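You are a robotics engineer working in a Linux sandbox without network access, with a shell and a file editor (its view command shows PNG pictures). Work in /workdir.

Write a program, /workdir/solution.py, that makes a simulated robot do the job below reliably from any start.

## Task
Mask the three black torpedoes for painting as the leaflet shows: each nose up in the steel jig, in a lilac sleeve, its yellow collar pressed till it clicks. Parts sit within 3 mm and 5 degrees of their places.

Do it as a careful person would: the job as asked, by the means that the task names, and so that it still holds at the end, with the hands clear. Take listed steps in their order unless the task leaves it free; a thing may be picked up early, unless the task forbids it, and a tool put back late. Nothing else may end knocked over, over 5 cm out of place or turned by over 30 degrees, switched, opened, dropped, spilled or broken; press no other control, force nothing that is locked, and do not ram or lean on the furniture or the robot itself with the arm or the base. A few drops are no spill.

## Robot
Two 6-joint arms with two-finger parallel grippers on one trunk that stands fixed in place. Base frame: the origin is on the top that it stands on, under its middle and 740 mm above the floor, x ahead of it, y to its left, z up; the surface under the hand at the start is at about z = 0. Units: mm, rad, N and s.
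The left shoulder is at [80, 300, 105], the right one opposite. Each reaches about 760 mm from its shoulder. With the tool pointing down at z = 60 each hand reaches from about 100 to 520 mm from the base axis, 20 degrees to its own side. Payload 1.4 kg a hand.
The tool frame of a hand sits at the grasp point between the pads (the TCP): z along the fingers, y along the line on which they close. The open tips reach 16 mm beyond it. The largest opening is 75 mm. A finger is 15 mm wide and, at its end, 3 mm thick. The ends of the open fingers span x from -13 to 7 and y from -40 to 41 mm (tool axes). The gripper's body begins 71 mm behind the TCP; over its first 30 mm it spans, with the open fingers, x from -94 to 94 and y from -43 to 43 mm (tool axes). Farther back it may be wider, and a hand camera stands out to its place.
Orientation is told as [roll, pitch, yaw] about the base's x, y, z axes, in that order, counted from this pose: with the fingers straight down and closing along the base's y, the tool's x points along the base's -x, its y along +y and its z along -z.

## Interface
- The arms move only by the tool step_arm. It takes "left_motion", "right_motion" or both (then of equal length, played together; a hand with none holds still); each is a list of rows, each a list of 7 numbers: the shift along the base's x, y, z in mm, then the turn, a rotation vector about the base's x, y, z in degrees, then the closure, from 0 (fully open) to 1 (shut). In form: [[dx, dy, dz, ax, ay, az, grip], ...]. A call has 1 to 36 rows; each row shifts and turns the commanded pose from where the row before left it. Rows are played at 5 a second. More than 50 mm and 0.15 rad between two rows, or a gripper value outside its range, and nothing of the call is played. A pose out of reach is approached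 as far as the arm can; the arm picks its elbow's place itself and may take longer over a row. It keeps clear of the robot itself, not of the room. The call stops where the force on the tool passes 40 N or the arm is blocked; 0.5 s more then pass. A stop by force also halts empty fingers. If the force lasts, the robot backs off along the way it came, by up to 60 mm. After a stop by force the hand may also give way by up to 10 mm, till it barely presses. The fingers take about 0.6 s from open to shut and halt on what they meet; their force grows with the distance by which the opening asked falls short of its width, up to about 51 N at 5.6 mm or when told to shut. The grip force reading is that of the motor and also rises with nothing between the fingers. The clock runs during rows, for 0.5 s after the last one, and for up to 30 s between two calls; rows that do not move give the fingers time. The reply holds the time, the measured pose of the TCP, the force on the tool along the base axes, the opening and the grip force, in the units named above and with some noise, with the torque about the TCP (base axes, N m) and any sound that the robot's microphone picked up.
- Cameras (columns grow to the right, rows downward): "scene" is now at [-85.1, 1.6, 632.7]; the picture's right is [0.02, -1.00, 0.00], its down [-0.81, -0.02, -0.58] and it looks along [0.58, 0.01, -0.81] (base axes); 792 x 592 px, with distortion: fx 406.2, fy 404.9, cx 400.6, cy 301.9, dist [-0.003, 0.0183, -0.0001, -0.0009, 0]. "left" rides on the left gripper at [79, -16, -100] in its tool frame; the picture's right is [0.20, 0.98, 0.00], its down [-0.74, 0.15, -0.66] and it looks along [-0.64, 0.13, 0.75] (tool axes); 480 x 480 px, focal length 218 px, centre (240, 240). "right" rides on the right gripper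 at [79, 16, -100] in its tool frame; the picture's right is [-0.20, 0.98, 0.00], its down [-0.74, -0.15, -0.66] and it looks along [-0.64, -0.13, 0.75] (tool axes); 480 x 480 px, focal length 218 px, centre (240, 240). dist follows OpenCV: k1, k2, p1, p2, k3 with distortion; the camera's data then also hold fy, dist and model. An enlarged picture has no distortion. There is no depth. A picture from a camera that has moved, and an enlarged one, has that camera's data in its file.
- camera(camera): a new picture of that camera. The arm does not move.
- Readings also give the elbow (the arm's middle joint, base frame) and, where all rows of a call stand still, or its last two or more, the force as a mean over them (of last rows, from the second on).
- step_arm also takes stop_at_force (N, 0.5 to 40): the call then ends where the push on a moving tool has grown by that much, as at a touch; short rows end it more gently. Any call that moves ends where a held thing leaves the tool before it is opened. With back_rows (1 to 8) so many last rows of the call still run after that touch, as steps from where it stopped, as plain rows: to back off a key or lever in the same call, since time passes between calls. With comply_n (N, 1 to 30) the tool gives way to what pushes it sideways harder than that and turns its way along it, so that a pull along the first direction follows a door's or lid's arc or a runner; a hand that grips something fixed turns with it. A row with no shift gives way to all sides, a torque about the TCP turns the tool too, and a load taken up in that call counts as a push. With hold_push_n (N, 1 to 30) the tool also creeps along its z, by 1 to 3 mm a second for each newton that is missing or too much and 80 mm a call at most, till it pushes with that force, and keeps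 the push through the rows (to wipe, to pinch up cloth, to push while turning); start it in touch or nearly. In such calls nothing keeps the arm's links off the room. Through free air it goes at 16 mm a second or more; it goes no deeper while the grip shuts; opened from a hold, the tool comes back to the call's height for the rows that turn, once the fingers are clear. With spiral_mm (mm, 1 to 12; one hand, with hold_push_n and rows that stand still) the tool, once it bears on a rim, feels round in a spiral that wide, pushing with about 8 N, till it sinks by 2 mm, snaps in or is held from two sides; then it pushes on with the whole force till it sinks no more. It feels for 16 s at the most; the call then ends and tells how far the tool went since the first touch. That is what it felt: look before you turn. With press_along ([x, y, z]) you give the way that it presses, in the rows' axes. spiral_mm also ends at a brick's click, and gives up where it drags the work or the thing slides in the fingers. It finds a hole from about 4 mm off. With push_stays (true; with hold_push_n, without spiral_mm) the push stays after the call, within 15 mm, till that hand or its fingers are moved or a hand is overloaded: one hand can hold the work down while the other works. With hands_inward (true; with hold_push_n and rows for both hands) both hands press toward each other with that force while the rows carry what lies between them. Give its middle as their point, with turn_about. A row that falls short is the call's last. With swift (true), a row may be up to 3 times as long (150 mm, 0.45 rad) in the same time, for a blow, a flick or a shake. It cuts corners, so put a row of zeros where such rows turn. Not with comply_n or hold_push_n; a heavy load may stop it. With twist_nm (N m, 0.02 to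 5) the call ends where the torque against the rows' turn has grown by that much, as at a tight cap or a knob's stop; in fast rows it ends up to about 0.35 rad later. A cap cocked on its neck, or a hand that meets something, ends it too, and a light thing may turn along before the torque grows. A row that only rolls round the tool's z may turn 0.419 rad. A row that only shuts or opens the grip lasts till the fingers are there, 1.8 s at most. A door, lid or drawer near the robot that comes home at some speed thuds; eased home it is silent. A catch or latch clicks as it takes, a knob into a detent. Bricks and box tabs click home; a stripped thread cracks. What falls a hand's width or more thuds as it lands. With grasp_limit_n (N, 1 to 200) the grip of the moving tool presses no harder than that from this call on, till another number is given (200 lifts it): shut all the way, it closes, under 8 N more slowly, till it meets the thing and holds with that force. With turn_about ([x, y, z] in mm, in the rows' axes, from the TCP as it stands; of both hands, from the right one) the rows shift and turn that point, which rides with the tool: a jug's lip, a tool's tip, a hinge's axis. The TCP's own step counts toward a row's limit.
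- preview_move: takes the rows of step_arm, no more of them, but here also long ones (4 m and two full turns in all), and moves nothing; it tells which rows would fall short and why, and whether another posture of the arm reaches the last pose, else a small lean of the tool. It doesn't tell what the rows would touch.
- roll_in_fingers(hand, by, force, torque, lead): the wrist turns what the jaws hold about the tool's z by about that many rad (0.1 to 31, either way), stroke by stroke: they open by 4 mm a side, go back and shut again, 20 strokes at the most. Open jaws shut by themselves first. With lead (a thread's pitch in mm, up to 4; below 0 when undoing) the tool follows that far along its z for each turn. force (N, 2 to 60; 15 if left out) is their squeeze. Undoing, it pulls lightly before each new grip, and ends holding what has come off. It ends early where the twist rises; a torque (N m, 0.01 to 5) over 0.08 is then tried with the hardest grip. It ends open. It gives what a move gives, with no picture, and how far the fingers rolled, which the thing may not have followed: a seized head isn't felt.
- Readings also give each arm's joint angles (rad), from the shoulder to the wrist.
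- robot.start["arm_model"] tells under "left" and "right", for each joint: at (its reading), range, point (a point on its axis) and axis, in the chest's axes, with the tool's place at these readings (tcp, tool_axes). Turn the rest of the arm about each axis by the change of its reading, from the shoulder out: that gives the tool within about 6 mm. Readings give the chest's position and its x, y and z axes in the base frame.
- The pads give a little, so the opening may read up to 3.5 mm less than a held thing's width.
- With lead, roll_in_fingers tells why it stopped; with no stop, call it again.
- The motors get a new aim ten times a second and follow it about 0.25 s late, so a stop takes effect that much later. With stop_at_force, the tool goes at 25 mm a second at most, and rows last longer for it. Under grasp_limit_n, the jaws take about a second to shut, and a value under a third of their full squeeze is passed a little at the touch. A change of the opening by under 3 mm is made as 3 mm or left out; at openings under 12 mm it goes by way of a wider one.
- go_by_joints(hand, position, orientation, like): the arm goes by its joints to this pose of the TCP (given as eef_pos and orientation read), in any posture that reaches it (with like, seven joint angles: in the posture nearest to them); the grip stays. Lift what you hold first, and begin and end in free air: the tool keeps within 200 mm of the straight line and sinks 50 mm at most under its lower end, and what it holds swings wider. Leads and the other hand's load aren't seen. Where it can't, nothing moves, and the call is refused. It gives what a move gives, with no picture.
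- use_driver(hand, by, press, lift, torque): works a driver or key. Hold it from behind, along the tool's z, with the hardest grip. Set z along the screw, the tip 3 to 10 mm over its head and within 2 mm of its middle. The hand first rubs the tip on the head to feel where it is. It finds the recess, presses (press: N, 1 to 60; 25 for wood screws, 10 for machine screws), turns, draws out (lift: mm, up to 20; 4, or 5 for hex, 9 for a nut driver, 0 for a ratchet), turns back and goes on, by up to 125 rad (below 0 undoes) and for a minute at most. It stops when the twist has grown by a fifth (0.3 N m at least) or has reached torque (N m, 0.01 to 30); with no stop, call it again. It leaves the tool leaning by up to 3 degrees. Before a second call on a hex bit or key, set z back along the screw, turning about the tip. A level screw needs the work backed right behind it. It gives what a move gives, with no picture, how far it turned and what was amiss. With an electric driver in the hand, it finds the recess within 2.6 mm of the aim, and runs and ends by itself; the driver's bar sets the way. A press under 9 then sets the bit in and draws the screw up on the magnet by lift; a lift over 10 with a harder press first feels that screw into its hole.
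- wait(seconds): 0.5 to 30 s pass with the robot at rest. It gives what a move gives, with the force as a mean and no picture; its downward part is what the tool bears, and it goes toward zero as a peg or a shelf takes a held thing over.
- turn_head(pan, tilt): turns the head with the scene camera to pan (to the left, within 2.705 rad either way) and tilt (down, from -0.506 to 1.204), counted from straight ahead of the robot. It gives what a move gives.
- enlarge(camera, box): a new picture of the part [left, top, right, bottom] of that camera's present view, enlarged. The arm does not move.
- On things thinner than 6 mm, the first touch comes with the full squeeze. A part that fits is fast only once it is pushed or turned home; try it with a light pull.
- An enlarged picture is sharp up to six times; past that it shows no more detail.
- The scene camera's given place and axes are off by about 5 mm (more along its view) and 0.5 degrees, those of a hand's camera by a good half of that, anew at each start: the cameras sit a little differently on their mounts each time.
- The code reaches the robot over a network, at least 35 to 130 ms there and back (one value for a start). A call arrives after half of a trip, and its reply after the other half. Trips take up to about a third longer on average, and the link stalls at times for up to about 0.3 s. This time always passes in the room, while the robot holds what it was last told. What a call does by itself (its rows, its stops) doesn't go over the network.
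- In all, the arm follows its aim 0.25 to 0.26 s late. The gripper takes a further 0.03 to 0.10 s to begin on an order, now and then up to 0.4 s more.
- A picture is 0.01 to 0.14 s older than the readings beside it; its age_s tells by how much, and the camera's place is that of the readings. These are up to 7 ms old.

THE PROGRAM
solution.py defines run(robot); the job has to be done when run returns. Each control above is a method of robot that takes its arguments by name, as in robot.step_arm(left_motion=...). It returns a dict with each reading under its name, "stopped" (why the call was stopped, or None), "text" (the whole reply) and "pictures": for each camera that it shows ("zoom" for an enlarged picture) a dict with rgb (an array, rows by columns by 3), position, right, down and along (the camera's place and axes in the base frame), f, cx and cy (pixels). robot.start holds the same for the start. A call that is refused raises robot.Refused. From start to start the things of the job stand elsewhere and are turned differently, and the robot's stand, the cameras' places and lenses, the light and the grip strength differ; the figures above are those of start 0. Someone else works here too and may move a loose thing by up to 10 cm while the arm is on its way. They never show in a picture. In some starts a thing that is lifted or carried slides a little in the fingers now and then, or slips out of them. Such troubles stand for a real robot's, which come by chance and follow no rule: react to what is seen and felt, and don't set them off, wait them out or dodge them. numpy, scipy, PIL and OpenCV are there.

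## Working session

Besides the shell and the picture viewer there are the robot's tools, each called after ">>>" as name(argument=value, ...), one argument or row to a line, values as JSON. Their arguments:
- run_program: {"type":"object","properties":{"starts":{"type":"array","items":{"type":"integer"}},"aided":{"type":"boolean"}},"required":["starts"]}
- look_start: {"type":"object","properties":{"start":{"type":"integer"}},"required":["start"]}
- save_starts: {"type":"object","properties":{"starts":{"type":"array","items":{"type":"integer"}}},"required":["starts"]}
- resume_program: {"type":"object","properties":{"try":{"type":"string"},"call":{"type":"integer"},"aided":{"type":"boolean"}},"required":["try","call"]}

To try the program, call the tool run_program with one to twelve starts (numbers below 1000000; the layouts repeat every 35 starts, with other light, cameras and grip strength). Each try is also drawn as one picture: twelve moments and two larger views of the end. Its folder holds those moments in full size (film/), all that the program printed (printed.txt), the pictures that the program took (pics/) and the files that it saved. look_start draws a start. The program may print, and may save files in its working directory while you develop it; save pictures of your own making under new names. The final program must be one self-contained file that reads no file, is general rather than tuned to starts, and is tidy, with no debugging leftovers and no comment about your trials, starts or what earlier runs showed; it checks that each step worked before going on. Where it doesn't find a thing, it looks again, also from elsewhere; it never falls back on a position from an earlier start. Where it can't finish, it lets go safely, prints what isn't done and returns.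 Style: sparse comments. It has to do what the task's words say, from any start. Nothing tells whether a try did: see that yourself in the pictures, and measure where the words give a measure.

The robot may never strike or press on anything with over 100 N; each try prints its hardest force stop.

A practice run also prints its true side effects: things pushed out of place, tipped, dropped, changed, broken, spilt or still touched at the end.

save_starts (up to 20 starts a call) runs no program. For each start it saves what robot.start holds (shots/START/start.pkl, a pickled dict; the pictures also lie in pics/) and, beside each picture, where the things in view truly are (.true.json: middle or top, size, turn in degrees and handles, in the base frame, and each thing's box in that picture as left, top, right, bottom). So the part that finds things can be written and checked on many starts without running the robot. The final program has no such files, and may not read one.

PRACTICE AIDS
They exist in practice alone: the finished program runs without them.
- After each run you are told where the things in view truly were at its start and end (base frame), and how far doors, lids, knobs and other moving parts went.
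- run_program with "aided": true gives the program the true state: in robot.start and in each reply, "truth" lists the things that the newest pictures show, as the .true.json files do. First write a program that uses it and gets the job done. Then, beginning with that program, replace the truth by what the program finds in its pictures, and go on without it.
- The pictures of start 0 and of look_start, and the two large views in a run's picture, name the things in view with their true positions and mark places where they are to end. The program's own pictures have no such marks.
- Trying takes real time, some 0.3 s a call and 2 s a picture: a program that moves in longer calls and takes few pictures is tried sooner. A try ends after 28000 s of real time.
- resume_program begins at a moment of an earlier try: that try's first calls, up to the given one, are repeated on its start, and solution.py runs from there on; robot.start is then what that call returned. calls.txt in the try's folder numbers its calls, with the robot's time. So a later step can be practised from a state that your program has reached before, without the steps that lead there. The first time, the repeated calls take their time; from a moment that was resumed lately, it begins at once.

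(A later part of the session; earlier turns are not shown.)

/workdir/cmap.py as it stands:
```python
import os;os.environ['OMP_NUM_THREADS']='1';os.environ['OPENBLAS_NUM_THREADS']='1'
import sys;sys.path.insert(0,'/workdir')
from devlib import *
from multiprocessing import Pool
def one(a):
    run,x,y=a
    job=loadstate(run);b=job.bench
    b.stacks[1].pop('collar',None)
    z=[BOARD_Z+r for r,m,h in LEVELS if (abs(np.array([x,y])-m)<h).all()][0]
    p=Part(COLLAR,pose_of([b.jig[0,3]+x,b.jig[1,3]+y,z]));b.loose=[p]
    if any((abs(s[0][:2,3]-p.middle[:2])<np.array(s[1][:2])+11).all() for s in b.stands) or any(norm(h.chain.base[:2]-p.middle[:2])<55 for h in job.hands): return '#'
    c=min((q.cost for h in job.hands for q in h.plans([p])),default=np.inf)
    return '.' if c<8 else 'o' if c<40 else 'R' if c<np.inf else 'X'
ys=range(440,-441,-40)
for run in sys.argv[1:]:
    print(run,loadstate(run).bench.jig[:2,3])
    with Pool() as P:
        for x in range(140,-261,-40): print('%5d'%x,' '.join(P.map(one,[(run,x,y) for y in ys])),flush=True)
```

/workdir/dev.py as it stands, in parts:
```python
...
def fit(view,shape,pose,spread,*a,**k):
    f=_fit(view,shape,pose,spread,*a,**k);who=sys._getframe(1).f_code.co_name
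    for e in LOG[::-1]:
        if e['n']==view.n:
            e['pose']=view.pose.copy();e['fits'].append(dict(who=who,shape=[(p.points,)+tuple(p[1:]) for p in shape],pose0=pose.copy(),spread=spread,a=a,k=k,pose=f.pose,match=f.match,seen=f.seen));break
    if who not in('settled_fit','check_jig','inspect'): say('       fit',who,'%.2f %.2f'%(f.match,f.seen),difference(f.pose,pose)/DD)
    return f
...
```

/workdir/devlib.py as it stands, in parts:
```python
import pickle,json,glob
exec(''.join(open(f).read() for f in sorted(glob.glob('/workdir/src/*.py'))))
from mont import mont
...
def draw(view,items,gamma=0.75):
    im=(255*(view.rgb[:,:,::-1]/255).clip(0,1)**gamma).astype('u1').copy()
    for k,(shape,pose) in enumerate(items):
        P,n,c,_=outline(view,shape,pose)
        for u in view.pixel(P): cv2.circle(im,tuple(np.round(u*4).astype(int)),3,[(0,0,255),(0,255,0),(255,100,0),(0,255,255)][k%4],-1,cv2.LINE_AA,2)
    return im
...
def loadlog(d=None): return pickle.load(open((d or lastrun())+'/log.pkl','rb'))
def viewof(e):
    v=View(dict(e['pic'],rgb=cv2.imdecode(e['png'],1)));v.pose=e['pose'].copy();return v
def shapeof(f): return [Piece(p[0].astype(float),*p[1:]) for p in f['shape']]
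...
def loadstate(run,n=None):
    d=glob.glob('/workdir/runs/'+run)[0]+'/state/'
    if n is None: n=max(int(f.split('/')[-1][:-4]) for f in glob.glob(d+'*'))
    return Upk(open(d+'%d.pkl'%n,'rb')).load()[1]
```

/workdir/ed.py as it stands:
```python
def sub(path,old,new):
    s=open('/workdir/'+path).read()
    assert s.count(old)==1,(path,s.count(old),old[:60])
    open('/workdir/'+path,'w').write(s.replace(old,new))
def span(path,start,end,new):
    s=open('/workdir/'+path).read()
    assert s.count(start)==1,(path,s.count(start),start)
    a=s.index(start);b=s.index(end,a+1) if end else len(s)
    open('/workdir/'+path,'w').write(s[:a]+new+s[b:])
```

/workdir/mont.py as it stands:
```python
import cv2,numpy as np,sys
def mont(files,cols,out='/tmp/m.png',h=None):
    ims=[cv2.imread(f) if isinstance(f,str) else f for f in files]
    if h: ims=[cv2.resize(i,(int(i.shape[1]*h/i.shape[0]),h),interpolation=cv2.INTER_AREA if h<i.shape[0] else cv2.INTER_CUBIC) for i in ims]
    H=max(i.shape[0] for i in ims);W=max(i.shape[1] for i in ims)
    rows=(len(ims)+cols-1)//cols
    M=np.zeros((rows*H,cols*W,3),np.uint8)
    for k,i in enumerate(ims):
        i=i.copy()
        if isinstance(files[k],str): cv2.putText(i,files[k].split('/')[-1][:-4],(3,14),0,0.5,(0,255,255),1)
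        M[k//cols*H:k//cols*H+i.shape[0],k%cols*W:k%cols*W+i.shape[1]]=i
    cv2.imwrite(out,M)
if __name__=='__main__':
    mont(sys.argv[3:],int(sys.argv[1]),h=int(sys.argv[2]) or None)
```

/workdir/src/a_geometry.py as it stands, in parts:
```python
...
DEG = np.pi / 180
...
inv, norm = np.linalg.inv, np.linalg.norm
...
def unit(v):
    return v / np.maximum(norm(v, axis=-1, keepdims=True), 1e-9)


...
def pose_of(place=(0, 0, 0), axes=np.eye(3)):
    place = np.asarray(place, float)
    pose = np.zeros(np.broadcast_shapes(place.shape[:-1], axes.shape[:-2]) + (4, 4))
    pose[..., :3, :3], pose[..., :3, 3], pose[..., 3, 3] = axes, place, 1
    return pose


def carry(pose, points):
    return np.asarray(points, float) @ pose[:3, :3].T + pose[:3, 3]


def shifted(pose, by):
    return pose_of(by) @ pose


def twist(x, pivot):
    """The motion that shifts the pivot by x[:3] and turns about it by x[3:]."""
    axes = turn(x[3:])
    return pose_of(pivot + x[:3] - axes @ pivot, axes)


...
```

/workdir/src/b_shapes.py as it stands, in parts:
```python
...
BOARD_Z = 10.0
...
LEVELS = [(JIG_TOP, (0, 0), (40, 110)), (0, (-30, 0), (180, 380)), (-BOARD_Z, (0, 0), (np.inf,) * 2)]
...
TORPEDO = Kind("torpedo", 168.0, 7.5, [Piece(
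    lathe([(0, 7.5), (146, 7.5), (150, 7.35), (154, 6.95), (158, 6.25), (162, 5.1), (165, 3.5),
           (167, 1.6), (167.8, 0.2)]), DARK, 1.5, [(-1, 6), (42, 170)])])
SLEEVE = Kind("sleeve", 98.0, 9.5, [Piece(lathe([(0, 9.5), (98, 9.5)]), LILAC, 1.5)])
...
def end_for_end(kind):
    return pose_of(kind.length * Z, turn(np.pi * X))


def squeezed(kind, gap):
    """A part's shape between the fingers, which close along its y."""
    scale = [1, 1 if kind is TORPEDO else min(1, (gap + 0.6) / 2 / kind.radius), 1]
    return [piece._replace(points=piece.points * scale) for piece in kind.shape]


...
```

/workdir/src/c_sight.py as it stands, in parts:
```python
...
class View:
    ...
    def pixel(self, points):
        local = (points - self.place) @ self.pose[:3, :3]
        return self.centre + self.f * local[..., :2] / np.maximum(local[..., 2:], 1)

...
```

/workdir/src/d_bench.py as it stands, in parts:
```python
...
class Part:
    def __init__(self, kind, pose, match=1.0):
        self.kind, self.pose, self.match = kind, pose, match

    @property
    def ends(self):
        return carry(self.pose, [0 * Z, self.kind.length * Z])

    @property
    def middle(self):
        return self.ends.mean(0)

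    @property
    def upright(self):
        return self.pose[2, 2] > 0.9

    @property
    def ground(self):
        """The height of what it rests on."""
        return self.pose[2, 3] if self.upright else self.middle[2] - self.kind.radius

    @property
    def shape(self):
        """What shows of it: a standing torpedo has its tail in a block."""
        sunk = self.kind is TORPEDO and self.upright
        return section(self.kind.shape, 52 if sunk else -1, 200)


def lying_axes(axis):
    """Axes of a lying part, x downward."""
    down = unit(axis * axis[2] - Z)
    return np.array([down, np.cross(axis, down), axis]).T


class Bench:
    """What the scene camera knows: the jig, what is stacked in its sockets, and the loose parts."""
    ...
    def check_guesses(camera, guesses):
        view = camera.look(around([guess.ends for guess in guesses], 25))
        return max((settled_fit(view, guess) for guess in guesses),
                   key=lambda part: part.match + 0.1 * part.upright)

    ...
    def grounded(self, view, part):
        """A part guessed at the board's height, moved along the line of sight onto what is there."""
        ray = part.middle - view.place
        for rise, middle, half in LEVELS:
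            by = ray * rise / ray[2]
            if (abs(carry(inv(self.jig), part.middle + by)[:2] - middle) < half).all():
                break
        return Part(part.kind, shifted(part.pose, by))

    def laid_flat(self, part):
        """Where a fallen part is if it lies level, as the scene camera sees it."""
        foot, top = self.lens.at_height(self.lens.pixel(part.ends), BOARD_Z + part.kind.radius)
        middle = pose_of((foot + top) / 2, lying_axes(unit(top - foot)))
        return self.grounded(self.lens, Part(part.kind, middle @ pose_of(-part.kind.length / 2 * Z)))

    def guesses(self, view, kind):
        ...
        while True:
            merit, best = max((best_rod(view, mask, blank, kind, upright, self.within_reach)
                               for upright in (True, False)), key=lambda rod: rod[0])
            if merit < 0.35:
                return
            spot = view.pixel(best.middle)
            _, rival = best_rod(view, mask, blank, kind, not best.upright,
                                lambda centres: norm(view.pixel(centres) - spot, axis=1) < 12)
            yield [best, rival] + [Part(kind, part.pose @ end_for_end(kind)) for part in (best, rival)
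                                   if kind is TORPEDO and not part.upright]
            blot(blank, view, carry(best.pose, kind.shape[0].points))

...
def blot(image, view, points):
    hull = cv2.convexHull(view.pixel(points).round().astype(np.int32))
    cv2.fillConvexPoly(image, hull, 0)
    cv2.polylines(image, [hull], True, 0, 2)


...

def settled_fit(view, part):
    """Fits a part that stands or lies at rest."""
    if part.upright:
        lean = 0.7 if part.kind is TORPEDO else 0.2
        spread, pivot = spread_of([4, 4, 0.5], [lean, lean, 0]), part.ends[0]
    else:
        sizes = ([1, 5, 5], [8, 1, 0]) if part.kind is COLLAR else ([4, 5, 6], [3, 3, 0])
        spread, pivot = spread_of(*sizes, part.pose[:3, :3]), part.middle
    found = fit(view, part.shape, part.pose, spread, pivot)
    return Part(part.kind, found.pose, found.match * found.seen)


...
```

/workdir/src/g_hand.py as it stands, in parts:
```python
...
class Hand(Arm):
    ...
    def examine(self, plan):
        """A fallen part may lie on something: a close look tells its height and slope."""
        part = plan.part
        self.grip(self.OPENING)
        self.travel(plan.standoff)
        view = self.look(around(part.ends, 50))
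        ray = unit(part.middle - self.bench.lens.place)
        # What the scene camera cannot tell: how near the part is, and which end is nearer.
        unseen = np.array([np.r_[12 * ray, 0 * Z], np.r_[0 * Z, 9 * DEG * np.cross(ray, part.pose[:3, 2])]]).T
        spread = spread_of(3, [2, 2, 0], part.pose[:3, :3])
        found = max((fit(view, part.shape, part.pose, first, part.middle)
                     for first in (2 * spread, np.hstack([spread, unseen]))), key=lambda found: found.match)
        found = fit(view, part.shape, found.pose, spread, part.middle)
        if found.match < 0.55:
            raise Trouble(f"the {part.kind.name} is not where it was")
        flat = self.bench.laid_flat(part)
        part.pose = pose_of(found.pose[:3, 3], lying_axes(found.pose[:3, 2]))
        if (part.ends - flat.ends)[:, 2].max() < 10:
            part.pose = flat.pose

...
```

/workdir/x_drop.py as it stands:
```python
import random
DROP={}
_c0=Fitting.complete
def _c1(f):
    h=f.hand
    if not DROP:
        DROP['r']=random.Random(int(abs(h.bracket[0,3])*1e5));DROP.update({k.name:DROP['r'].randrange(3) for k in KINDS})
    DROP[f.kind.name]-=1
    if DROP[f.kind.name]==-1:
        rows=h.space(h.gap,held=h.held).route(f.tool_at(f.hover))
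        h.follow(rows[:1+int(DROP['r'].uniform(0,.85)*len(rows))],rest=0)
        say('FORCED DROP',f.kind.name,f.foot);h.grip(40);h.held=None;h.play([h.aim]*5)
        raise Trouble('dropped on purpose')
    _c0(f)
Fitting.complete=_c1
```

View /tmp/m.png

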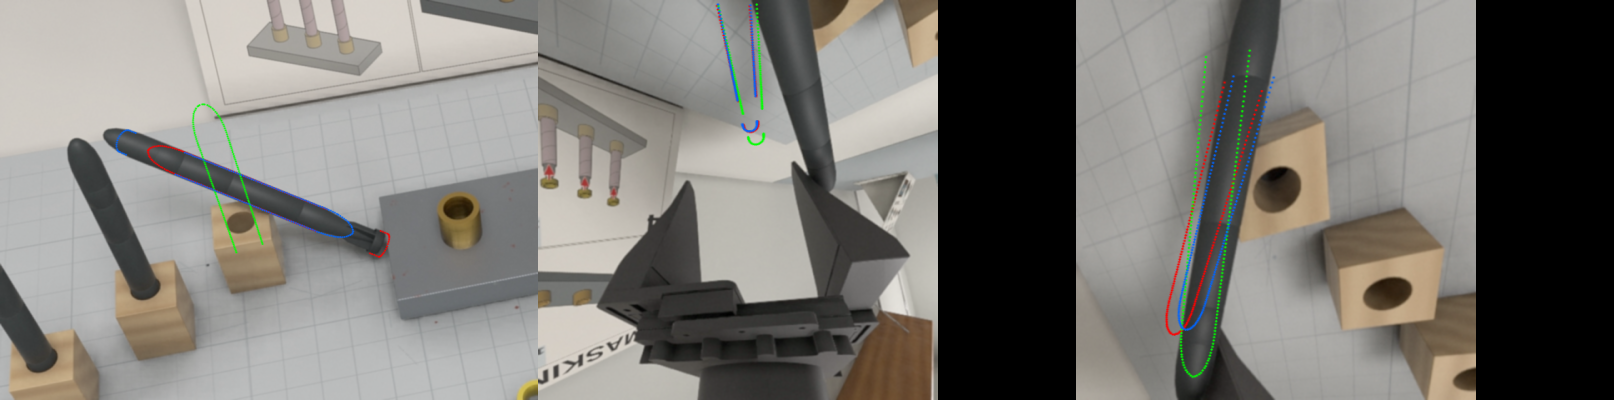

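```bash
cd /workdir && cat > /tmp/e.py <<'E'
import sys;sys.path.insert(0,'/workdir')
from ed import *
span('src/d_bench.py','            yield [best, rival] + [','            blot(blank, view, carry(best.pose','''            lying, standing = sorted((best, rival), key=lambda part: part.upright)
            yield [standing, *look_alikes(view, lying)]
''')
sub('src/d_bench.py','''def settled_fit(view, part):''','''def look_alikes(view, part):
    """A lying part either way round, level or with one end propped up towards the camera."""
    across = unit(np.cross(part.middle - view.place, part.pose[:3, 2]))
    for degrees in (0, 15, -15, 30, -30):
        pose = twist(np.r_[0, 0, 0, degrees * DEG * across], part.ends[int(degrees < 0)]) @ part.pose
        for way in (pose, pose @ end_for_end(part.kind)) if part.kind is TORPEDO else (pose,):
            yield Part(part.kind, pose_of(way[:3, 3], lying_axes(way[:3, 2])))


def settled_fit(view, part):''')
sub('src/d_bench.py','''                   key=lambda part: part.match + 0.1 * part.upright)''','''                   key=lambda part: part.match + (0.1 if part.upright else -0.1 * part.slope))''')
sub('src/d_bench.py','''    @property
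    def upright(self):
        return self.pose[2, 2] > 0.9
''','''    @property
    def slope(self):
        return abs(self.pose[2, 2])

    @property
    def upright(self):
        return self.slope > 0.9
''')
sub('src/d_bench.py','''        ray = part.middle - view.place
        for rise, middle, half in LEVELS:
            by = ray * rise / ray[2]
            if (abs(carry(inv(self.jig), part.middle + by)[:2] - middle) < half).all():''','''        base = min(part.ends, key=lambda end: end[2]) if part.slope > 0.1 else part.middle
        ray = base - view.place
        for rise, middle, half in LEVELS:
            by = ray * rise / ray[2]
            if (abs(carry(inv(self.jig), base + by)[:2] - middle) < half).all():''')
E
python3 /tmp/e.py; cat > lyingtest.py <<'E'
import sys;sys.path.insert(0,'/workdir')
from devlib import *
class Cam:
    def __init__(s,v): s.v=v
    def look(s,p): return s.v
for d in sorted(sum((glob.glob('/workdir/runs/%s_*'%r) for r in sys.argv[1:]),[])):
    L=loadlog(d);job=loadstate(d.split('/')[-1]);seen=[]
    for e in L:
        if e['tag']!='check_guesses': continue
        F=[f for f in e['fits'] if abs(f['pose0'][2,2])<.1]
        if not F: continue
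        f=F[0];ln=f['shape'][0][0][:,2].max()
        if ln<20: continue
        kind=TORPEDO if ln>100 else SLEEVE
        v=viewof(e);g=Part(kind,f['pose0'])
        ray=g.middle-v.place;g=Part(kind,shifted(g.pose,ray*(BOARD_Z+kind.radius-g.middle[2])/ray[2]))
        T=[t for t in e['truth'] if kind.name in t['name']]
        if not T: continue
        t=min(T,key=lambda t:norm(v.pixel(np.array(t['centre']))-v.pixel(g.middle)))
        if norm(t['centre']-g.middle)>110 or any(norm(t['centre']-s)<3 for s in seen): continue
        seen.append(np.array(t['centre']))
        G=[job.bench.grounded(v,p) for p in look_alikes(v,g)]+[Part(kind,f['pose0']) for f in e['fits'] if f['pose0'][2,2]>.9]
        p=Bench.check_guesses(Cam(v),G)
        if t['tilt']>20 or not p.upright: print(d[-11:],e['n'],e['cam'],kind.name,'true',t['centre'],t['tilt'],'found',p.middle.round(),round(np.arccos(p.pose[2,2])/DEG),'%.2f'%p.match,'old %.2f'%max(f['match'] for f in e['fits']))
E
python3 lyingtest.py 015 016
```

```text
015_start14 51 scene torpedo true [312.0, 50.0, 17.0] 90 found [319.  40.  17.] 90 0.99 old 0.99
015_start14 266 scene sleeve true [493.0, -218.0, 19.0] 90 found [ 421. -212.   80.] 0 0.36 old 0.38
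015_start19 53 scene torpedo true [388.0, 34.0, 18.0] 90 found [390.  37.  16.] 90 0.99 old 0.99
015_start20 139 scene torpedo true [408.0, 216.0, 39.0] 108 found [440. 212.  26.] 77 0.73 old 0.56
015_start34 23 scene sleeve true [352.0, -305.0, 59.0] 0 found [ 385. -329.   22.] 89 0.68 old 0.66
015_start34 121 scene torpedo true [362.0, 225.0, 18.0] 90 found [363. 222.  16.] 90 0.84 old 0.84
016_start14 52 scene torpedo true [418.0, 72.0, 69.0] 59 found [442.  69.  53.] 66 0.92 old 0.81
016_start14 193 scene torpedo true [423.0, 71.0, 68.0] 61 found [440.  65.  59.] 63 0.91 old 0.76
016_start18 53 scene torpedo true [279.0, 173.0, 18.0] 90 found [274. 160.  25.] 89 0.94 old 0.95
016_start19 53 scene torpedo true [499.0, -79.0, 17.0] 90 found [495. -76.  25.] 91 0.91 old 0.91
016_start19 170 scene torpedo true [235.0, -177.0, 18.0] 90 found [ 238. -173.   17.] 90 0.99 old 0.99
016_start19 280 scene sleeve true [453.0, -395.0, 19.0] 90 found [ 458. -391.   19.] 90 0.84 old 0.82
016_start19 351 scene sleeve true [289.0, 60.0, 19.0] 90 found [290.  63.  20.] 91 0.84 old 0.85
016_start20 137 scene torpedo true [409.0, 235.0, 39.0] 108 found [447. 234.  25.] 80 0.66 old 0.53
016_start20 184 scene torpedo true [243.0, -145.0, 17.0] 90 found [ 246. -147.   19.] 90 0.97 old 0.98
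016_start20 205 scene torpedo true [222.0, -59.0, 18.0] 90 found [225. -61.  18.] 89 0.95 old 0.95
016_start21 91 scene torpedo true [235.0, 137.0, 18.0] 90 found [237. 136.  16.] 90 0.98 old 0.98
016_start21 272 scene sleeve true [325.0, -232.0, 34.0] 108 found [ 328. -235.   29.] 75 0.96 old 0.88
016_start21 327 scene sleeve true [241.0, 126.0, 19.0] 90 found [243. 125.  21.] 92 0.98 old 0.98
016_start34 122 scene torpedo true [278.0, 188.0, 18.0] 90 found [280. 185.  16.] 90 0.99 old 1.00
```

```bash
cd /workdir && cat > /tmp/a.py <<'E'
import sys;sys.path.insert(0,'/workdir')
from devlib import *
ims=[]
for r,n in (('016_start20',137),('015_start14',266),('016_start18',53)):
    e=[e for e in loadlog('/workdir/runs/'+r) if e['n']==n][0]
    print([(f['pose0'][:3,3],f['pose0'][:3,2],round(f['match'],2)) for f in e['fits']])
    ims.append(draw(viewof(e),[(shapeof(f),f['pose0']) for f in e['fits']]))
mont(ims,3,h=400)
E
python3 /tmp/a.py
```

```text
[(array([539.4 , 220.45,  17.5 ]), array([-0.98,  0.17,  0.  ]), np.float64(0.53)), (array([380.82, 195.48,  10.  ]), array([0., 0., 1.]), np.float64(0.05)), (array([373.95, 249.62,  17.5 ]), array([ 0.98, -0.17,  0.  ]), np.float64(0.46))]
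[(array([ 424.97, -208.69,   31.4 ]), array([0., 0., 1.]), np.float64(0.36)), (array([ 526.88, -246.35,   19.5 ]), array([-0.94,  0.34,  0.  ]), np.float64(0.38))]
[(array([363.43, 130.44,  17.5 ]), array([-0.94,  0.34,  0.  ]), np.float64(0.95)), (array([204.52, 137.66,  10.  ]), array([0., 0., 1.]), np.float64(0.03)), (array([205.56, 187.9 ,  17.5 ]), array([ 0.94, -0.34,  0.  ]), np.float64(0.65))]
```

View /tmp/m.png

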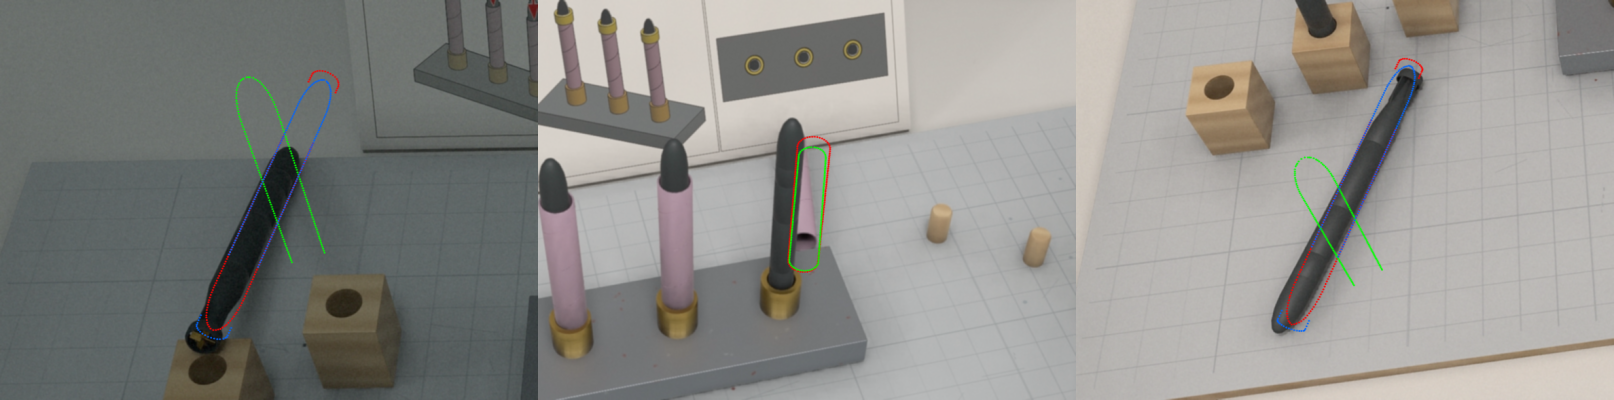

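```bash
cd /workdir && cat > /tmp/e.py <<'E'
import sys;sys.path.insert(0,'/workdir')
from ed import *
span('src/d_bench.py','    across = unit(np.cross(part.middle - view.place, part.pose[:3, 2]))','        for way in (pose,','''    ray = part.middle - view.place
    across = unit(np.cross(ray, part.pose[:3, 2]))
    for degrees in (0, 15, -15, 30, -30):
        pose = twist(np.r_[0, 0, 0, degrees * DEG * across], part.middle) @ part.pose
        pose = shifted(pose, ray / ray[2] * abs(pose[2, 2]) * part.kind.length / 2)
''')
sub('src/d_bench.py','([4, 5, 6], [3, 3, 0])','([4, 5, 8], [3, 3, 0])')
E
python3 /tmp/e.py; python3 lyingtest.py 015 016 | cut -c1-120
```

```text
015_start14 51 scene torpedo true [312.0, 50.0, 17.0] 90 found [319.  40.  17.] 90 0.99 old 0.99
015_start14 266 scene sleeve true [493.0, -218.0, 19.0] 90 found [ 421. -212.   80.] 0 0.36 old 0.38
015_start19 53 scene torpedo true [388.0, 34.0, 18.0] 90 found [390.  37.  16.] 90 0.99 old 0.99
015_start20 139 scene torpedo true [408.0, 216.0, 39.0] 108 found [410. 209.  48.] 65 0.83 old 0.56
015_start34 23 scene sleeve true [352.0, -305.0, 59.0] 0 found [ 385. -328.   22.] 88 0.66 old 0.66
015_start34 121 scene torpedo true [362.0, 225.0, 18.0] 90 found [363. 222.  17.] 90 0.83 old 0.84
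016_start14 52 scene torpedo true [418.0, 72.0, 69.0] 59 found [433.  69.  64.] 75 0.94 old 0.81
016_start14 193 scene torpedo true [423.0, 71.0, 68.0] 61 found [426.  62.  73.] 64 0.95 old 0.76
016_start18 53 scene torpedo true [279.0, 173.0, 18.0] 90 found [273. 160.  25.] 88 0.94 old 0.95
016_start19 53 scene torpedo true [499.0, -79.0, 17.0] 90 found [495. -76.  24.] 91 0.92 old 0.91
016_start19 170 scene torpedo true [235.0, -177.0, 18.0] 90 found [ 238. -173.   17.] 90 0.99 old 0.99
016_start19 280 scene sleeve true [453.0, -395.0, 19.0] 90 found [ 458. -391.   18.] 90 0.84 old 0.82
016_start19 351 scene sleeve true [289.0, 60.0, 19.0] 90 found [291.  63.  20.] 91 0.85 old 0.85
016_start20 137 scene torpedo true [409.0, 235.0, 39.0] 108 found [423. 237.  28.] 107 0.88 old 0.53
016_start20 184 scene torpedo true [243.0, -145.0, 17.0] 90 found [ 247. -147.   18.] 90 0.97 old 0.98
016_start20 205 scene torpedo true [222.0, -59.0, 18.0] 90 found [225. -61.  18.] 89 0.95 old 0.95
016_start21 91 scene torpedo true [235.0, 137.0, 18.0] 90 found [237. 136.  17.] 90 0.98 old 0.98
016_start21 272 scene sleeve true [325.0, -232.0, 34.0] 108 found [ 328. -235.   30.] 75 0.96 old 0.88
016_start21 327 scene sleeve true [241.0, 126.0, 19.0] 90 found [243. 125.  21.] 91 0.98 old 0.98
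016_start34 122 scene torpedo true [278.0, 188.0, 18.0] 90 found [280. 185.  16.] 90 0.99 old 1.00
```

```bash
cd /workdir && cat > /tmp/e.py <<'E'
import sys;sys.path.insert(0,'/workdir')
from ed import *
sub('src/d_bench.py','        for way in (pose, pose @ end_for_end(part.kind)) if part.kind is TORPEDO else (pose,):','        for way in either_way(part.kind, pose):')
sub('src/b_shapes.py','def squeezed(','''def either_way(kind, pose):
    return [pose, pose @ end_for_end(kind)] if kind is TORPEDO else [pose]


def squeezed(''')
span('src/g_hand.py','        found = max((fit(view, part.shape, part.pose, first','        found = fit(view, part.shape, found.pose, spread','''        found = max((fit(view, part.shape, pose, wide, part.middle)
                     for pose in either_way(part.kind, part.pose)
                     for wide in (2 * spread, np.hstack([spread, unseen]))), key=lambda found: found.match)
''')
span('src/g_hand.py','        flat = self.bench.laid_flat(part)','        if (part.ends - flat.ends)','''        if found.pose[:3, 2] @ part.pose[:3, 2] < 0:
            part.pose = part.pose @ end_for_end(part.kind)
        flat = self.bench.laid_flat(part)
        part.pose = pose_of(found.pose[:3, 3], lying_axes(found.pose[:3, 2]))
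''')
E
python3 /tmp/e.py; sed -i 's/uniform(0,.85)/uniform(0,.7)/' x_drop.py; ./build.sh x_drop.py
```

```text
(no output)
```

>>> run_program(
  starts=[14,34,20,36,37,38,39,40],
  aided=true,
)

```text
start 14: the program ran to its end; ended at 889 s after 611 calls; force stops 1, the hardest at 40 N; side effects: none; picture: runs/021_start14/film.png
truly, at the start (base frame, mm): primed torpedo middle [407.0, 80.0, 94.0], turned -90.0 degrees; lilac masking sleeve middle [437.0, -300.0, 59.0], turned -90.0 degrees; primed torpedo middle [372.0, 135.0, 94.0], turned -90.0 degrees; lilac masking sleeve middle [402.0, -355.0, 59.0], turned -90.0 degrees; primed torpedo middle [337.0, 190.0, 94.0], turned -90.0 degrees; lilac masking sleeve middle [367.0, -410.0, 59.0], turned -90.0 degrees; yellow masking collar middle [290.0, -141.0, 16.0], turned 59.0 degrees; yellow masking collar middle [208.0, 16.0, 16.0], turned 139.0 degrees; yellow masking collar middle [271.0, -67.0, 16.0], turned -125.0 degrees; spray jig middle [387.0, -110.0, 33.0], turned -90.0 degrees; masking board middle [357.0, -110.0, 28.0], turned -90.0 degrees; leaflet middle [642.0, -110.0, 133.0], turned -90.0 degrees; blue tray middle [247.0, 635.0, 13.0], turned -90.0 degrees
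truly, at the end (base frame, mm): primed torpedo middle [387.0, -175.0, 100.0], turned 74.0 degrees; lilac masking sleeve middle [387.0, -175.0, 105.0], turned -104.0 degrees; primed torpedo middle [387.0, -45.0, 100.0], turned -123.0 degrees; lilac masking sleeve middle [387.0, -110.0, 105.0], turned -60.0 degrees; primed torpedo middle [387.0, -110.0, 100.0], turned -120.0 degrees; lilac masking sleeve middle [387.0, -45.0, 105.0], turned -56.0 degrees; yellow masking collar middle [387.0, -175.0, 160.0], turned -138.0 degrees; yellow masking collar middle [387.0, -45.0, 160.0], turned 144.0 degrees; yellow masking collar middle [387.0, -110.0, 160.0], turned -145.0 degrees; blue tray middle [247.0, 635.0, 13.0], turned -90.0 degrees; spray jig middle [387.0, -110.0, 33.0], turned -90.0 degrees; masking board middle [357.0, -110.0, 28.0], turned -90.0 degrees
dropped on purpose
dropped on purpose
dropped on purpose
the right arm stopped: stopped in row 4 (right hand): the force on the tool passed its limit at 40 N (the readings are from after the stop); the commanded pose is now the measured one
All three torpedoes are masked.

start 34: the program ran to its end; ended at 851 s after 588 calls; force stops 0; side effects: none; picture: runs/021_start34/film.png
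truly, at the start (base frame, mm): primed torpedo middle [357.0, 130.0, 94.0], turned -90.0 degrees; lilac masking sleeve middle [385.0, -250.0, 59.0], turned -90.0 degrees; primed torpedo middle [322.0, 185.0, 94.0], turned -90.0 degrees; lilac masking sleeve middle [352.0, -305.0, 59.0], turned -90.0 degrees; primed torpedo middle [287.0, 240.0, 94.0], turned -105.0 degrees; lilac masking sleeve middle [317.0, -360.0, 59.0], turned -90.0 degrees; yellow masking collar middle [159.0, -10.0, 16.0], turned -99.0 degrees; yellow masking collar middle [205.0, -299.0, 16.0], turned 154.0 degrees; yellow masking collar middle [160.0, -177.0, 16.0], turned -178.0 degrees; spray jig middle [337.0, -60.0, 33.0], turned -90.0 degrees; masking board middle [307.0, -60.0, 28.0], turned -90.0 degrees; leaflet middle [592.0, -60.0, 133.0], turned -90.0 degrees
truly, at the end (base frame, mm): primed torpedo middle [337.0, 5.0, 100.0], turned -114.0 degrees; lilac masking sleeve middle [337.0, -125.0, 105.0], turned -67.0 degrees; primed torpedo middle [337.0, -60.0, 100.0], turned -123.0 degrees; lilac masking sleeve middle [337.0, -60.0, 105.0], turned -53.0 degrees; primed torpedo middle [338.0, -125.0, 100.0], turned -140.0 degrees; lilac masking sleeve middle [337.0, 5.0, 105.0], turned -83.0 degrees; yellow masking collar middle [337.0, 5.0, 160.0], turned -112.0 degrees; yellow masking collar middle [338.0, -125.0, 160.0], turned 104.0 degrees; yellow masking collar middle [337.0, -60.0, 160.0], turned 5.0 degrees; spray jig middle [337.0, -60.0, 33.0], turned -90.0 degrees
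dropped on purpose
dropped on purpose
dropped on purpose
All three torpedoes are masked.

start 20: the program ran to its end; ended at 676 s after 499 calls; force stops 0; side effects: none; picture: runs/021_start20/film.png
truly, at the start (base frame, mm): primed torpedo middle [357.0, 180.0, 94.0], turned -90.0 degrees; lilac masking sleeve middle [387.0, -200.0, 59.0], turned -90.0 degrees; primed torpedo middle [322.0, 235.0, 94.0], turned -90.0 degrees; lilac masking sleeve middle [352.0, -255.0, 59.0], turned -90.0 degrees; primed torpedo middle [288.0, 290.0, 94.0], turned -84.0 degrees; lilac masking sleeve middle [317.0, -310.0, 59.0], turned -90.0 degrees; yellow masking collar middle [207.0, 84.0, 16.0], turned 77.0 degrees; yellow masking collar middle [242.0, 34.0, 16.0], turned 44.0 degrees; yellow masking collar middle [247.0, -338.0, 16.0], turned -135.0 degrees; spray jig middle [337.0, -10.0, 33.0], turned -90.0 degrees; masking board middle [307.0, -10.0, 28.0], turned -90.0 degrees; leaflet middle [592.0, -10.0, 133.0], turned -90.0 degrees
truly, at the end (base frame, mm): primed torpedo middle [337.0, 55.0, 100.0], turned -94.0 degrees; lilac masking sleeve middle [337.0, -10.0, 105.0], turned -88.0 degrees; primed torpedo middle [337.0, -10.0, 100.0], turned -136.0 degrees; lilac masking sleeve middle [337.0, -75.0, 105.0], turned -50.0 degrees; primed torpedo middle [337.0, -75.0, 100.0], turned -92.0 degrees; lilac masking sleeve middle [337.0, 55.0, 105.0], turned -93.0 degrees; yellow masking collar middle [337.0, -75.0, 160.0], turned 31.0 degrees; yellow masking collar middle [337.0, 55.0, 160.0], turned 35.0 degrees; yellow masking collar middle [337.0, -10.0, 160.0], turned -62.0 degrees
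dropped on purpose
dropped on purpose
dropped on purpose
All three torpedoes are masked.

start 36: the program ran to its end; ended at 616 s after 453 calls; force stops 0; side effects: none; picture: runs/021_start36/film.png
truly, at the start (base frame, mm): primed torpedo middle [407.0, 280.0, 94.0], turned -90.0 degrees; lilac masking sleeve middle [437.0, -100.0, 59.0], turned -90.0 degrees; primed torpedo middle [372.0, 335.0, 94.0], turned -90.0 degrees; lilac masking sleeve middle [402.0, -155.0, 59.0], turned -90.0 degrees; primed torpedo middle [337.0, 390.0, 94.0], turned -90.0 degrees; lilac masking sleeve middle [367.0, -210.0, 59.0], turned -90.0 degrees; yellow masking collar middle [202.0, -55.0, 16.0], turned 18.0 degrees; yellow masking collar middle [254.0, -150.0, 16.0], turned -91.0 degrees; yellow masking collar middle [217.0, 67.0, 16.0], turned 121.0 degrees; spray jig middle [387.0, 90.0, 33.0], turned -90.0 degrees; masking board middle [357.0, 90.0, 28.0], turned -90.0 degrees; leaflet middle [642.0, 90.0, 133.0], turned -90.0 degrees
truly, at the end (base frame, mm): primed torpedo middle [387.0, 155.0, 100.0], turned -127.0 degrees; lilac masking sleeve middle [387.0, 155.0, 105.0], turned -120.0 degrees; primed torpedo middle [387.0, 90.0, 100.0], turned -127.0 degrees; lilac masking sleeve middle [387.0, 25.0, 105.0], turned -51.0 degrees; primed torpedo middle [387.0, 25.0, 100.0], turned -133.0 degrees; lilac masking sleeve middle [387.0, 91.0, 105.0], turned -57.0 degrees; yellow masking collar middle [387.0, 90.0, 160.0], turned 35.0 degrees; yellow masking collar middle [387.0, 25.0, 160.0], turned -84.0 degrees; yellow masking collar middle [384.0, 115.0, 38.0], turned 65.0 degrees; masking board middle [357.0, 90.0, 28.0], turned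 -90.0 degrees; spray jig middle [387.0, 90.0, 33.0], turned -90.0 degrees
dropped on purpose
dropped on purpose
dropped on purpose
no collar is within reach
no collar is within reach
no collar is within reach
Not done: left socket: no collar

start 37: the program ran to its end; ended at 682 s after 489 calls; force stops 0; side effects: none; picture: runs/021_start37/film.png
truly, at the start (base frame, mm): primed torpedo middle [407.0, 80.0, 94.0], turned -90.0 degrees; lilac masking sleeve middle [437.0, -300.0, 59.0], turned -90.0 degrees; primed torpedo middle [372.0, 135.0, 94.0], turned -90.0 degrees; lilac masking sleeve middle [402.0, -355.0, 59.0], turned -90.0 degrees; primed torpedo middle [337.0, 190.0, 94.0], turned -90.0 degrees; lilac masking sleeve middle [367.0, -410.0, 59.0], turned -90.0 degrees; yellow masking collar middle [258.0, -348.0, 16.0], turned -93.0 degrees; yellow masking collar middle [226.0, -157.0, 16.0], turned -74.0 degrees; yellow masking collar middle [203.0, -213.0, 16.0], turned 36.0 degrees; spray jig middle [387.0, -110.0, 33.0], turned -90.0 degrees; masking board middle [357.0, -110.0, 28.0], turned -90.0 degrees; leaflet middle [642.0, -110.0, 133.0], turned -90.0 degrees; blue tray middle [247.0, 635.0, 13.0], turned -90.0 degrees
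truly, at the end (base frame, mm): primed torpedo middle [387.0, -45.0, 100.0], turned -119.0 degrees; lilac masking sleeve middle [387.0, -110.0, 105.0], turned -70.0 degrees; primed torpedo middle [387.0, -110.0, 100.0], turned -125.0 degrees; lilac masking sleeve middle [387.0, -45.0, 105.0], turned -57.0 degrees; primed torpedo middle [387.0, -175.0, 100.0], turned -174.0 degrees; lilac masking sleeve middle [387.0, -175.0, 105.0], turned 144.0 degrees; yellow masking collar middle [387.0, -45.0, 160.0], turned 0.0 degrees; yellow masking collar middle [387.0, -110.0, 160.0], turned -62.0 degrees; yellow masking collar middle [387.0, -175.0, 160.0], turned 72.0 degrees; blue tray middle [247.0, 635.0, 13.0], turned -90.0 degrees; spray jig middle [387.0, -110.0, 33.0], turned -90.0 degrees; masking board middle [357.0, -110.0, 28.0], turned -90.0 degrees
dropped on purpose
dropped on purpose
dropped on purpose
All three torpedoes are masked.

start 38: the program ran to its end; ended at 1109 s after 756 calls; force stops 1, the hardest at 40 N; side effects: none; picture: runs/021_start38/film.png
truly, at the start (base frame, mm): primed torpedo middle [407.0, 130.0, 94.0], turned -90.0 degrees; lilac masking sleeve middle [437.0, -250.0, 59.0], turned -90.0 degrees; primed torpedo middle [372.0, 185.0, 94.0], turned -90.0 degrees; lilac masking sleeve middle [402.0, -306.0, 59.0], turned -87.0 degrees; primed torpedo middle [337.0, 240.0, 94.0], turned -90.0 degrees; lilac masking sleeve middle [367.0, -360.0, 59.0], turned -90.0 degrees; yellow masking collar middle [189.0, -192.0, 16.0], turned -24.0 degrees; yellow masking collar middle [312.0, -416.0, 16.0], turned -32.0 degrees; yellow masking collar middle [203.0, 20.0, 16.0], turned -109.0 degrees; spray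 jig middle [387.0, -60.0, 33.0], turned -90.0 degrees; masking board middle [357.0, -60.0, 28.0], turned -90.0 degrees; leaflet middle [647.0, -57.0, 133.0], turned -89.0 degrees; blue tray middle [247.0, 685.0, 13.0], turned -90.0 degrees
truly, at the end (base frame, mm): primed torpedo middle [387.0, 6.0, 100.0], turned -80.0 degrees; lilac masking sleeve middle [387.0, -125.0, 105.0], turned -74.0 degrees; primed torpedo middle [387.0, -60.0, 100.0], turned -120.0 degrees; lilac masking sleeve middle [387.0, -60.0, 105.0], turned -73.0 degrees; primed torpedo middle [387.0, -125.0, 100.0], turned -133.0 degrees; lilac masking sleeve middle [387.0, 5.0, 105.0], turned -90.0 degrees; yellow masking collar middle [387.0, -60.0, 160.0], turned 31.0 degrees; yellow masking collar middle [387.0, 6.0, 160.0], turned 64.0 degrees; yellow masking collar middle [387.0, -125.0, 160.0], turned -15.0 degrees; blue tray middle [247.0, 685.0, 13.0], turned -90.0 degrees
dropped on purpose
dropped on purpose
dropped on purpose
the right arm stopped: stopped in row 5 (right hand): the force on the tool passed its limit at 40 N (the readings are from after the stop); the commanded pose is now the measured one
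the right arm stopped: stopped in row 2 (right hand): the held thing left the tool; the commanded pose is now the measured one
All three torpedoes are masked.

start 39: the program ran to its end; ended at 718 s after 517 calls; force stops 0; side effects: none; picture: runs/021_start39/film.png
truly, at the start (base frame, mm): primed torpedo middle [357.0, 80.0, 94.0], turned -90.0 degrees; lilac masking sleeve middle [387.0, -300.0, 59.0], turned -87.0 degrees; primed torpedo middle [322.0, 135.0, 94.0], turned -90.0 degrees; lilac masking sleeve middle [352.0, -355.0, 59.0], turned -90.0 degrees; primed torpedo middle [287.0, 190.0, 94.0], turned -90.0 degrees; lilac masking sleeve middle [317.0, -410.0, 59.0], turned -90.0 degrees; yellow masking collar middle [253.0, -274.0, 16.0], turned 87.0 degrees; yellow masking collar middle [235.0, -126.0, 16.0], turned -5.0 degrees; spray jig middle [337.0, -110.0, 33.0], turned -90.0 degrees; masking board middle [307.0, -110.0, 28.0], turned -90.0 degrees; leaflet middle [598.0, -139.0, 133.0], turned -91.0 degrees; blue tray middle [197.0, 635.0, 13.0], turned -90.0 degrees
truly, at the end (base frame, mm): primed torpedo middle [337.0, -175.0, 100.0], turned -52.0 degrees; lilac masking sleeve middle [337.0, -45.0, 105.0], turned -68.0 degrees; primed torpedo middle [337.0, -45.0, 100.0], turned -118.0 degrees; lilac masking sleeve middle [337.0, -175.0, 105.0], turned -113.0 degrees; primed torpedo middle [337.0, -110.0, 100.0], turned -123.0 degrees; lilac masking sleeve middle [337.0, -110.0, 105.0], turned -38.0 degrees; yellow masking collar middle [337.0, -110.0, 160.0], turned 15.0 degrees; yellow masking collar middle [337.0, -175.0, 160.0], turned 96.0 degrees; yellow masking collar middle [337.0, -45.0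, 160.0], turned 6.0 degrees; spray jig middle [337.0, -110.0, 33.0], turned -90.0 degrees; masking board middle [307.0, -110.0, 28.0], turned -90.0 degrees
dropped on purpose
dropped on purpose
dropped on purpose
All three torpedoes are masked.

start 40: the program ran to its end; ended at 176 s after 154 calls; force stops 0; side effects: none; picture: runs/021_start40/film.png
truly, at the start (base frame, mm): primed torpedo middle [407.0, 80.0, 94.0], turned -90.0 degrees; lilac masking sleeve middle [437.0, -300.0, 59.0], turned -90.0 degrees; primed torpedo middle [372.0, 135.0, 94.0], turned -90.0 degrees; lilac masking sleeve middle [402.0, -355.0, 59.0], turned -90.0 degrees; primed torpedo middle [337.0, 190.0, 94.0], turned -90.0 degrees; lilac masking sleeve middle [367.0, -410.0, 59.0], turned -90.0 degrees; yellow masking collar middle [236.0, -356.0, 16.0], turned 106.0 degrees; yellow masking collar middle [195.0, -103.0, 16.0], turned -22.0 degrees; yellow masking collar middle [275.0, -226.0, 16.0], turned 44.0 degrees; spray jig middle [387.0, -110.0, 33.0], turned -90.0 degrees; masking board middle [357.0, -110.0, 28.0], turned -90.0 degrees; leaflet middle [643.0, -101.0, 133.0], turned -90.0 degrees; blue tray middle [247.0, 635.0, 13.0], turned -90.0 degrees
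truly, at the end (base frame, mm): primed torpedo middle [387.0, -45.0, 100.0], turned -114.0 degrees; lilac masking sleeve middle [437.0, -300.0, 59.0], turned -90.0 degrees; primed torpedo middle [387.0, -110.0, 100.0], turned -130.0 degrees; lilac masking sleeve middle [402.0, -355.0, 59.0], turned -90.0 degrees; primed torpedo middle [543.0, -37.0, 14.0], turned -180.0 degrees; lilac masking sleeve middle [367.0, -410.0, 59.0], turned -90.0 degrees; yellow masking collar middle [236.0, -356.0, 16.0], turned 106.0 degrees; yellow masking collar middle [195.0, -103.0, 16.0], turned -22.0 degrees; yellow masking collar middle [275.0, -226.0, 16.0], turned 44.0 degrees; blue tray middle [247.0, 635.0, 13.0], turned -90.0 degrees; spray jig middle [387.0, -110.0, 33.0], turned -90.0 degrees; masking board middle [357.0, -110.0, 28.0], turned -90.0 degrees
dropped on purpose
no torpedo is within reach
no torpedo is within reach
no torpedo is within reach
Not done: right socket: no torpedo, no sleeve, no collar; middle socket: no sleeve, no collar; left socket: no sleeve, no collar
```

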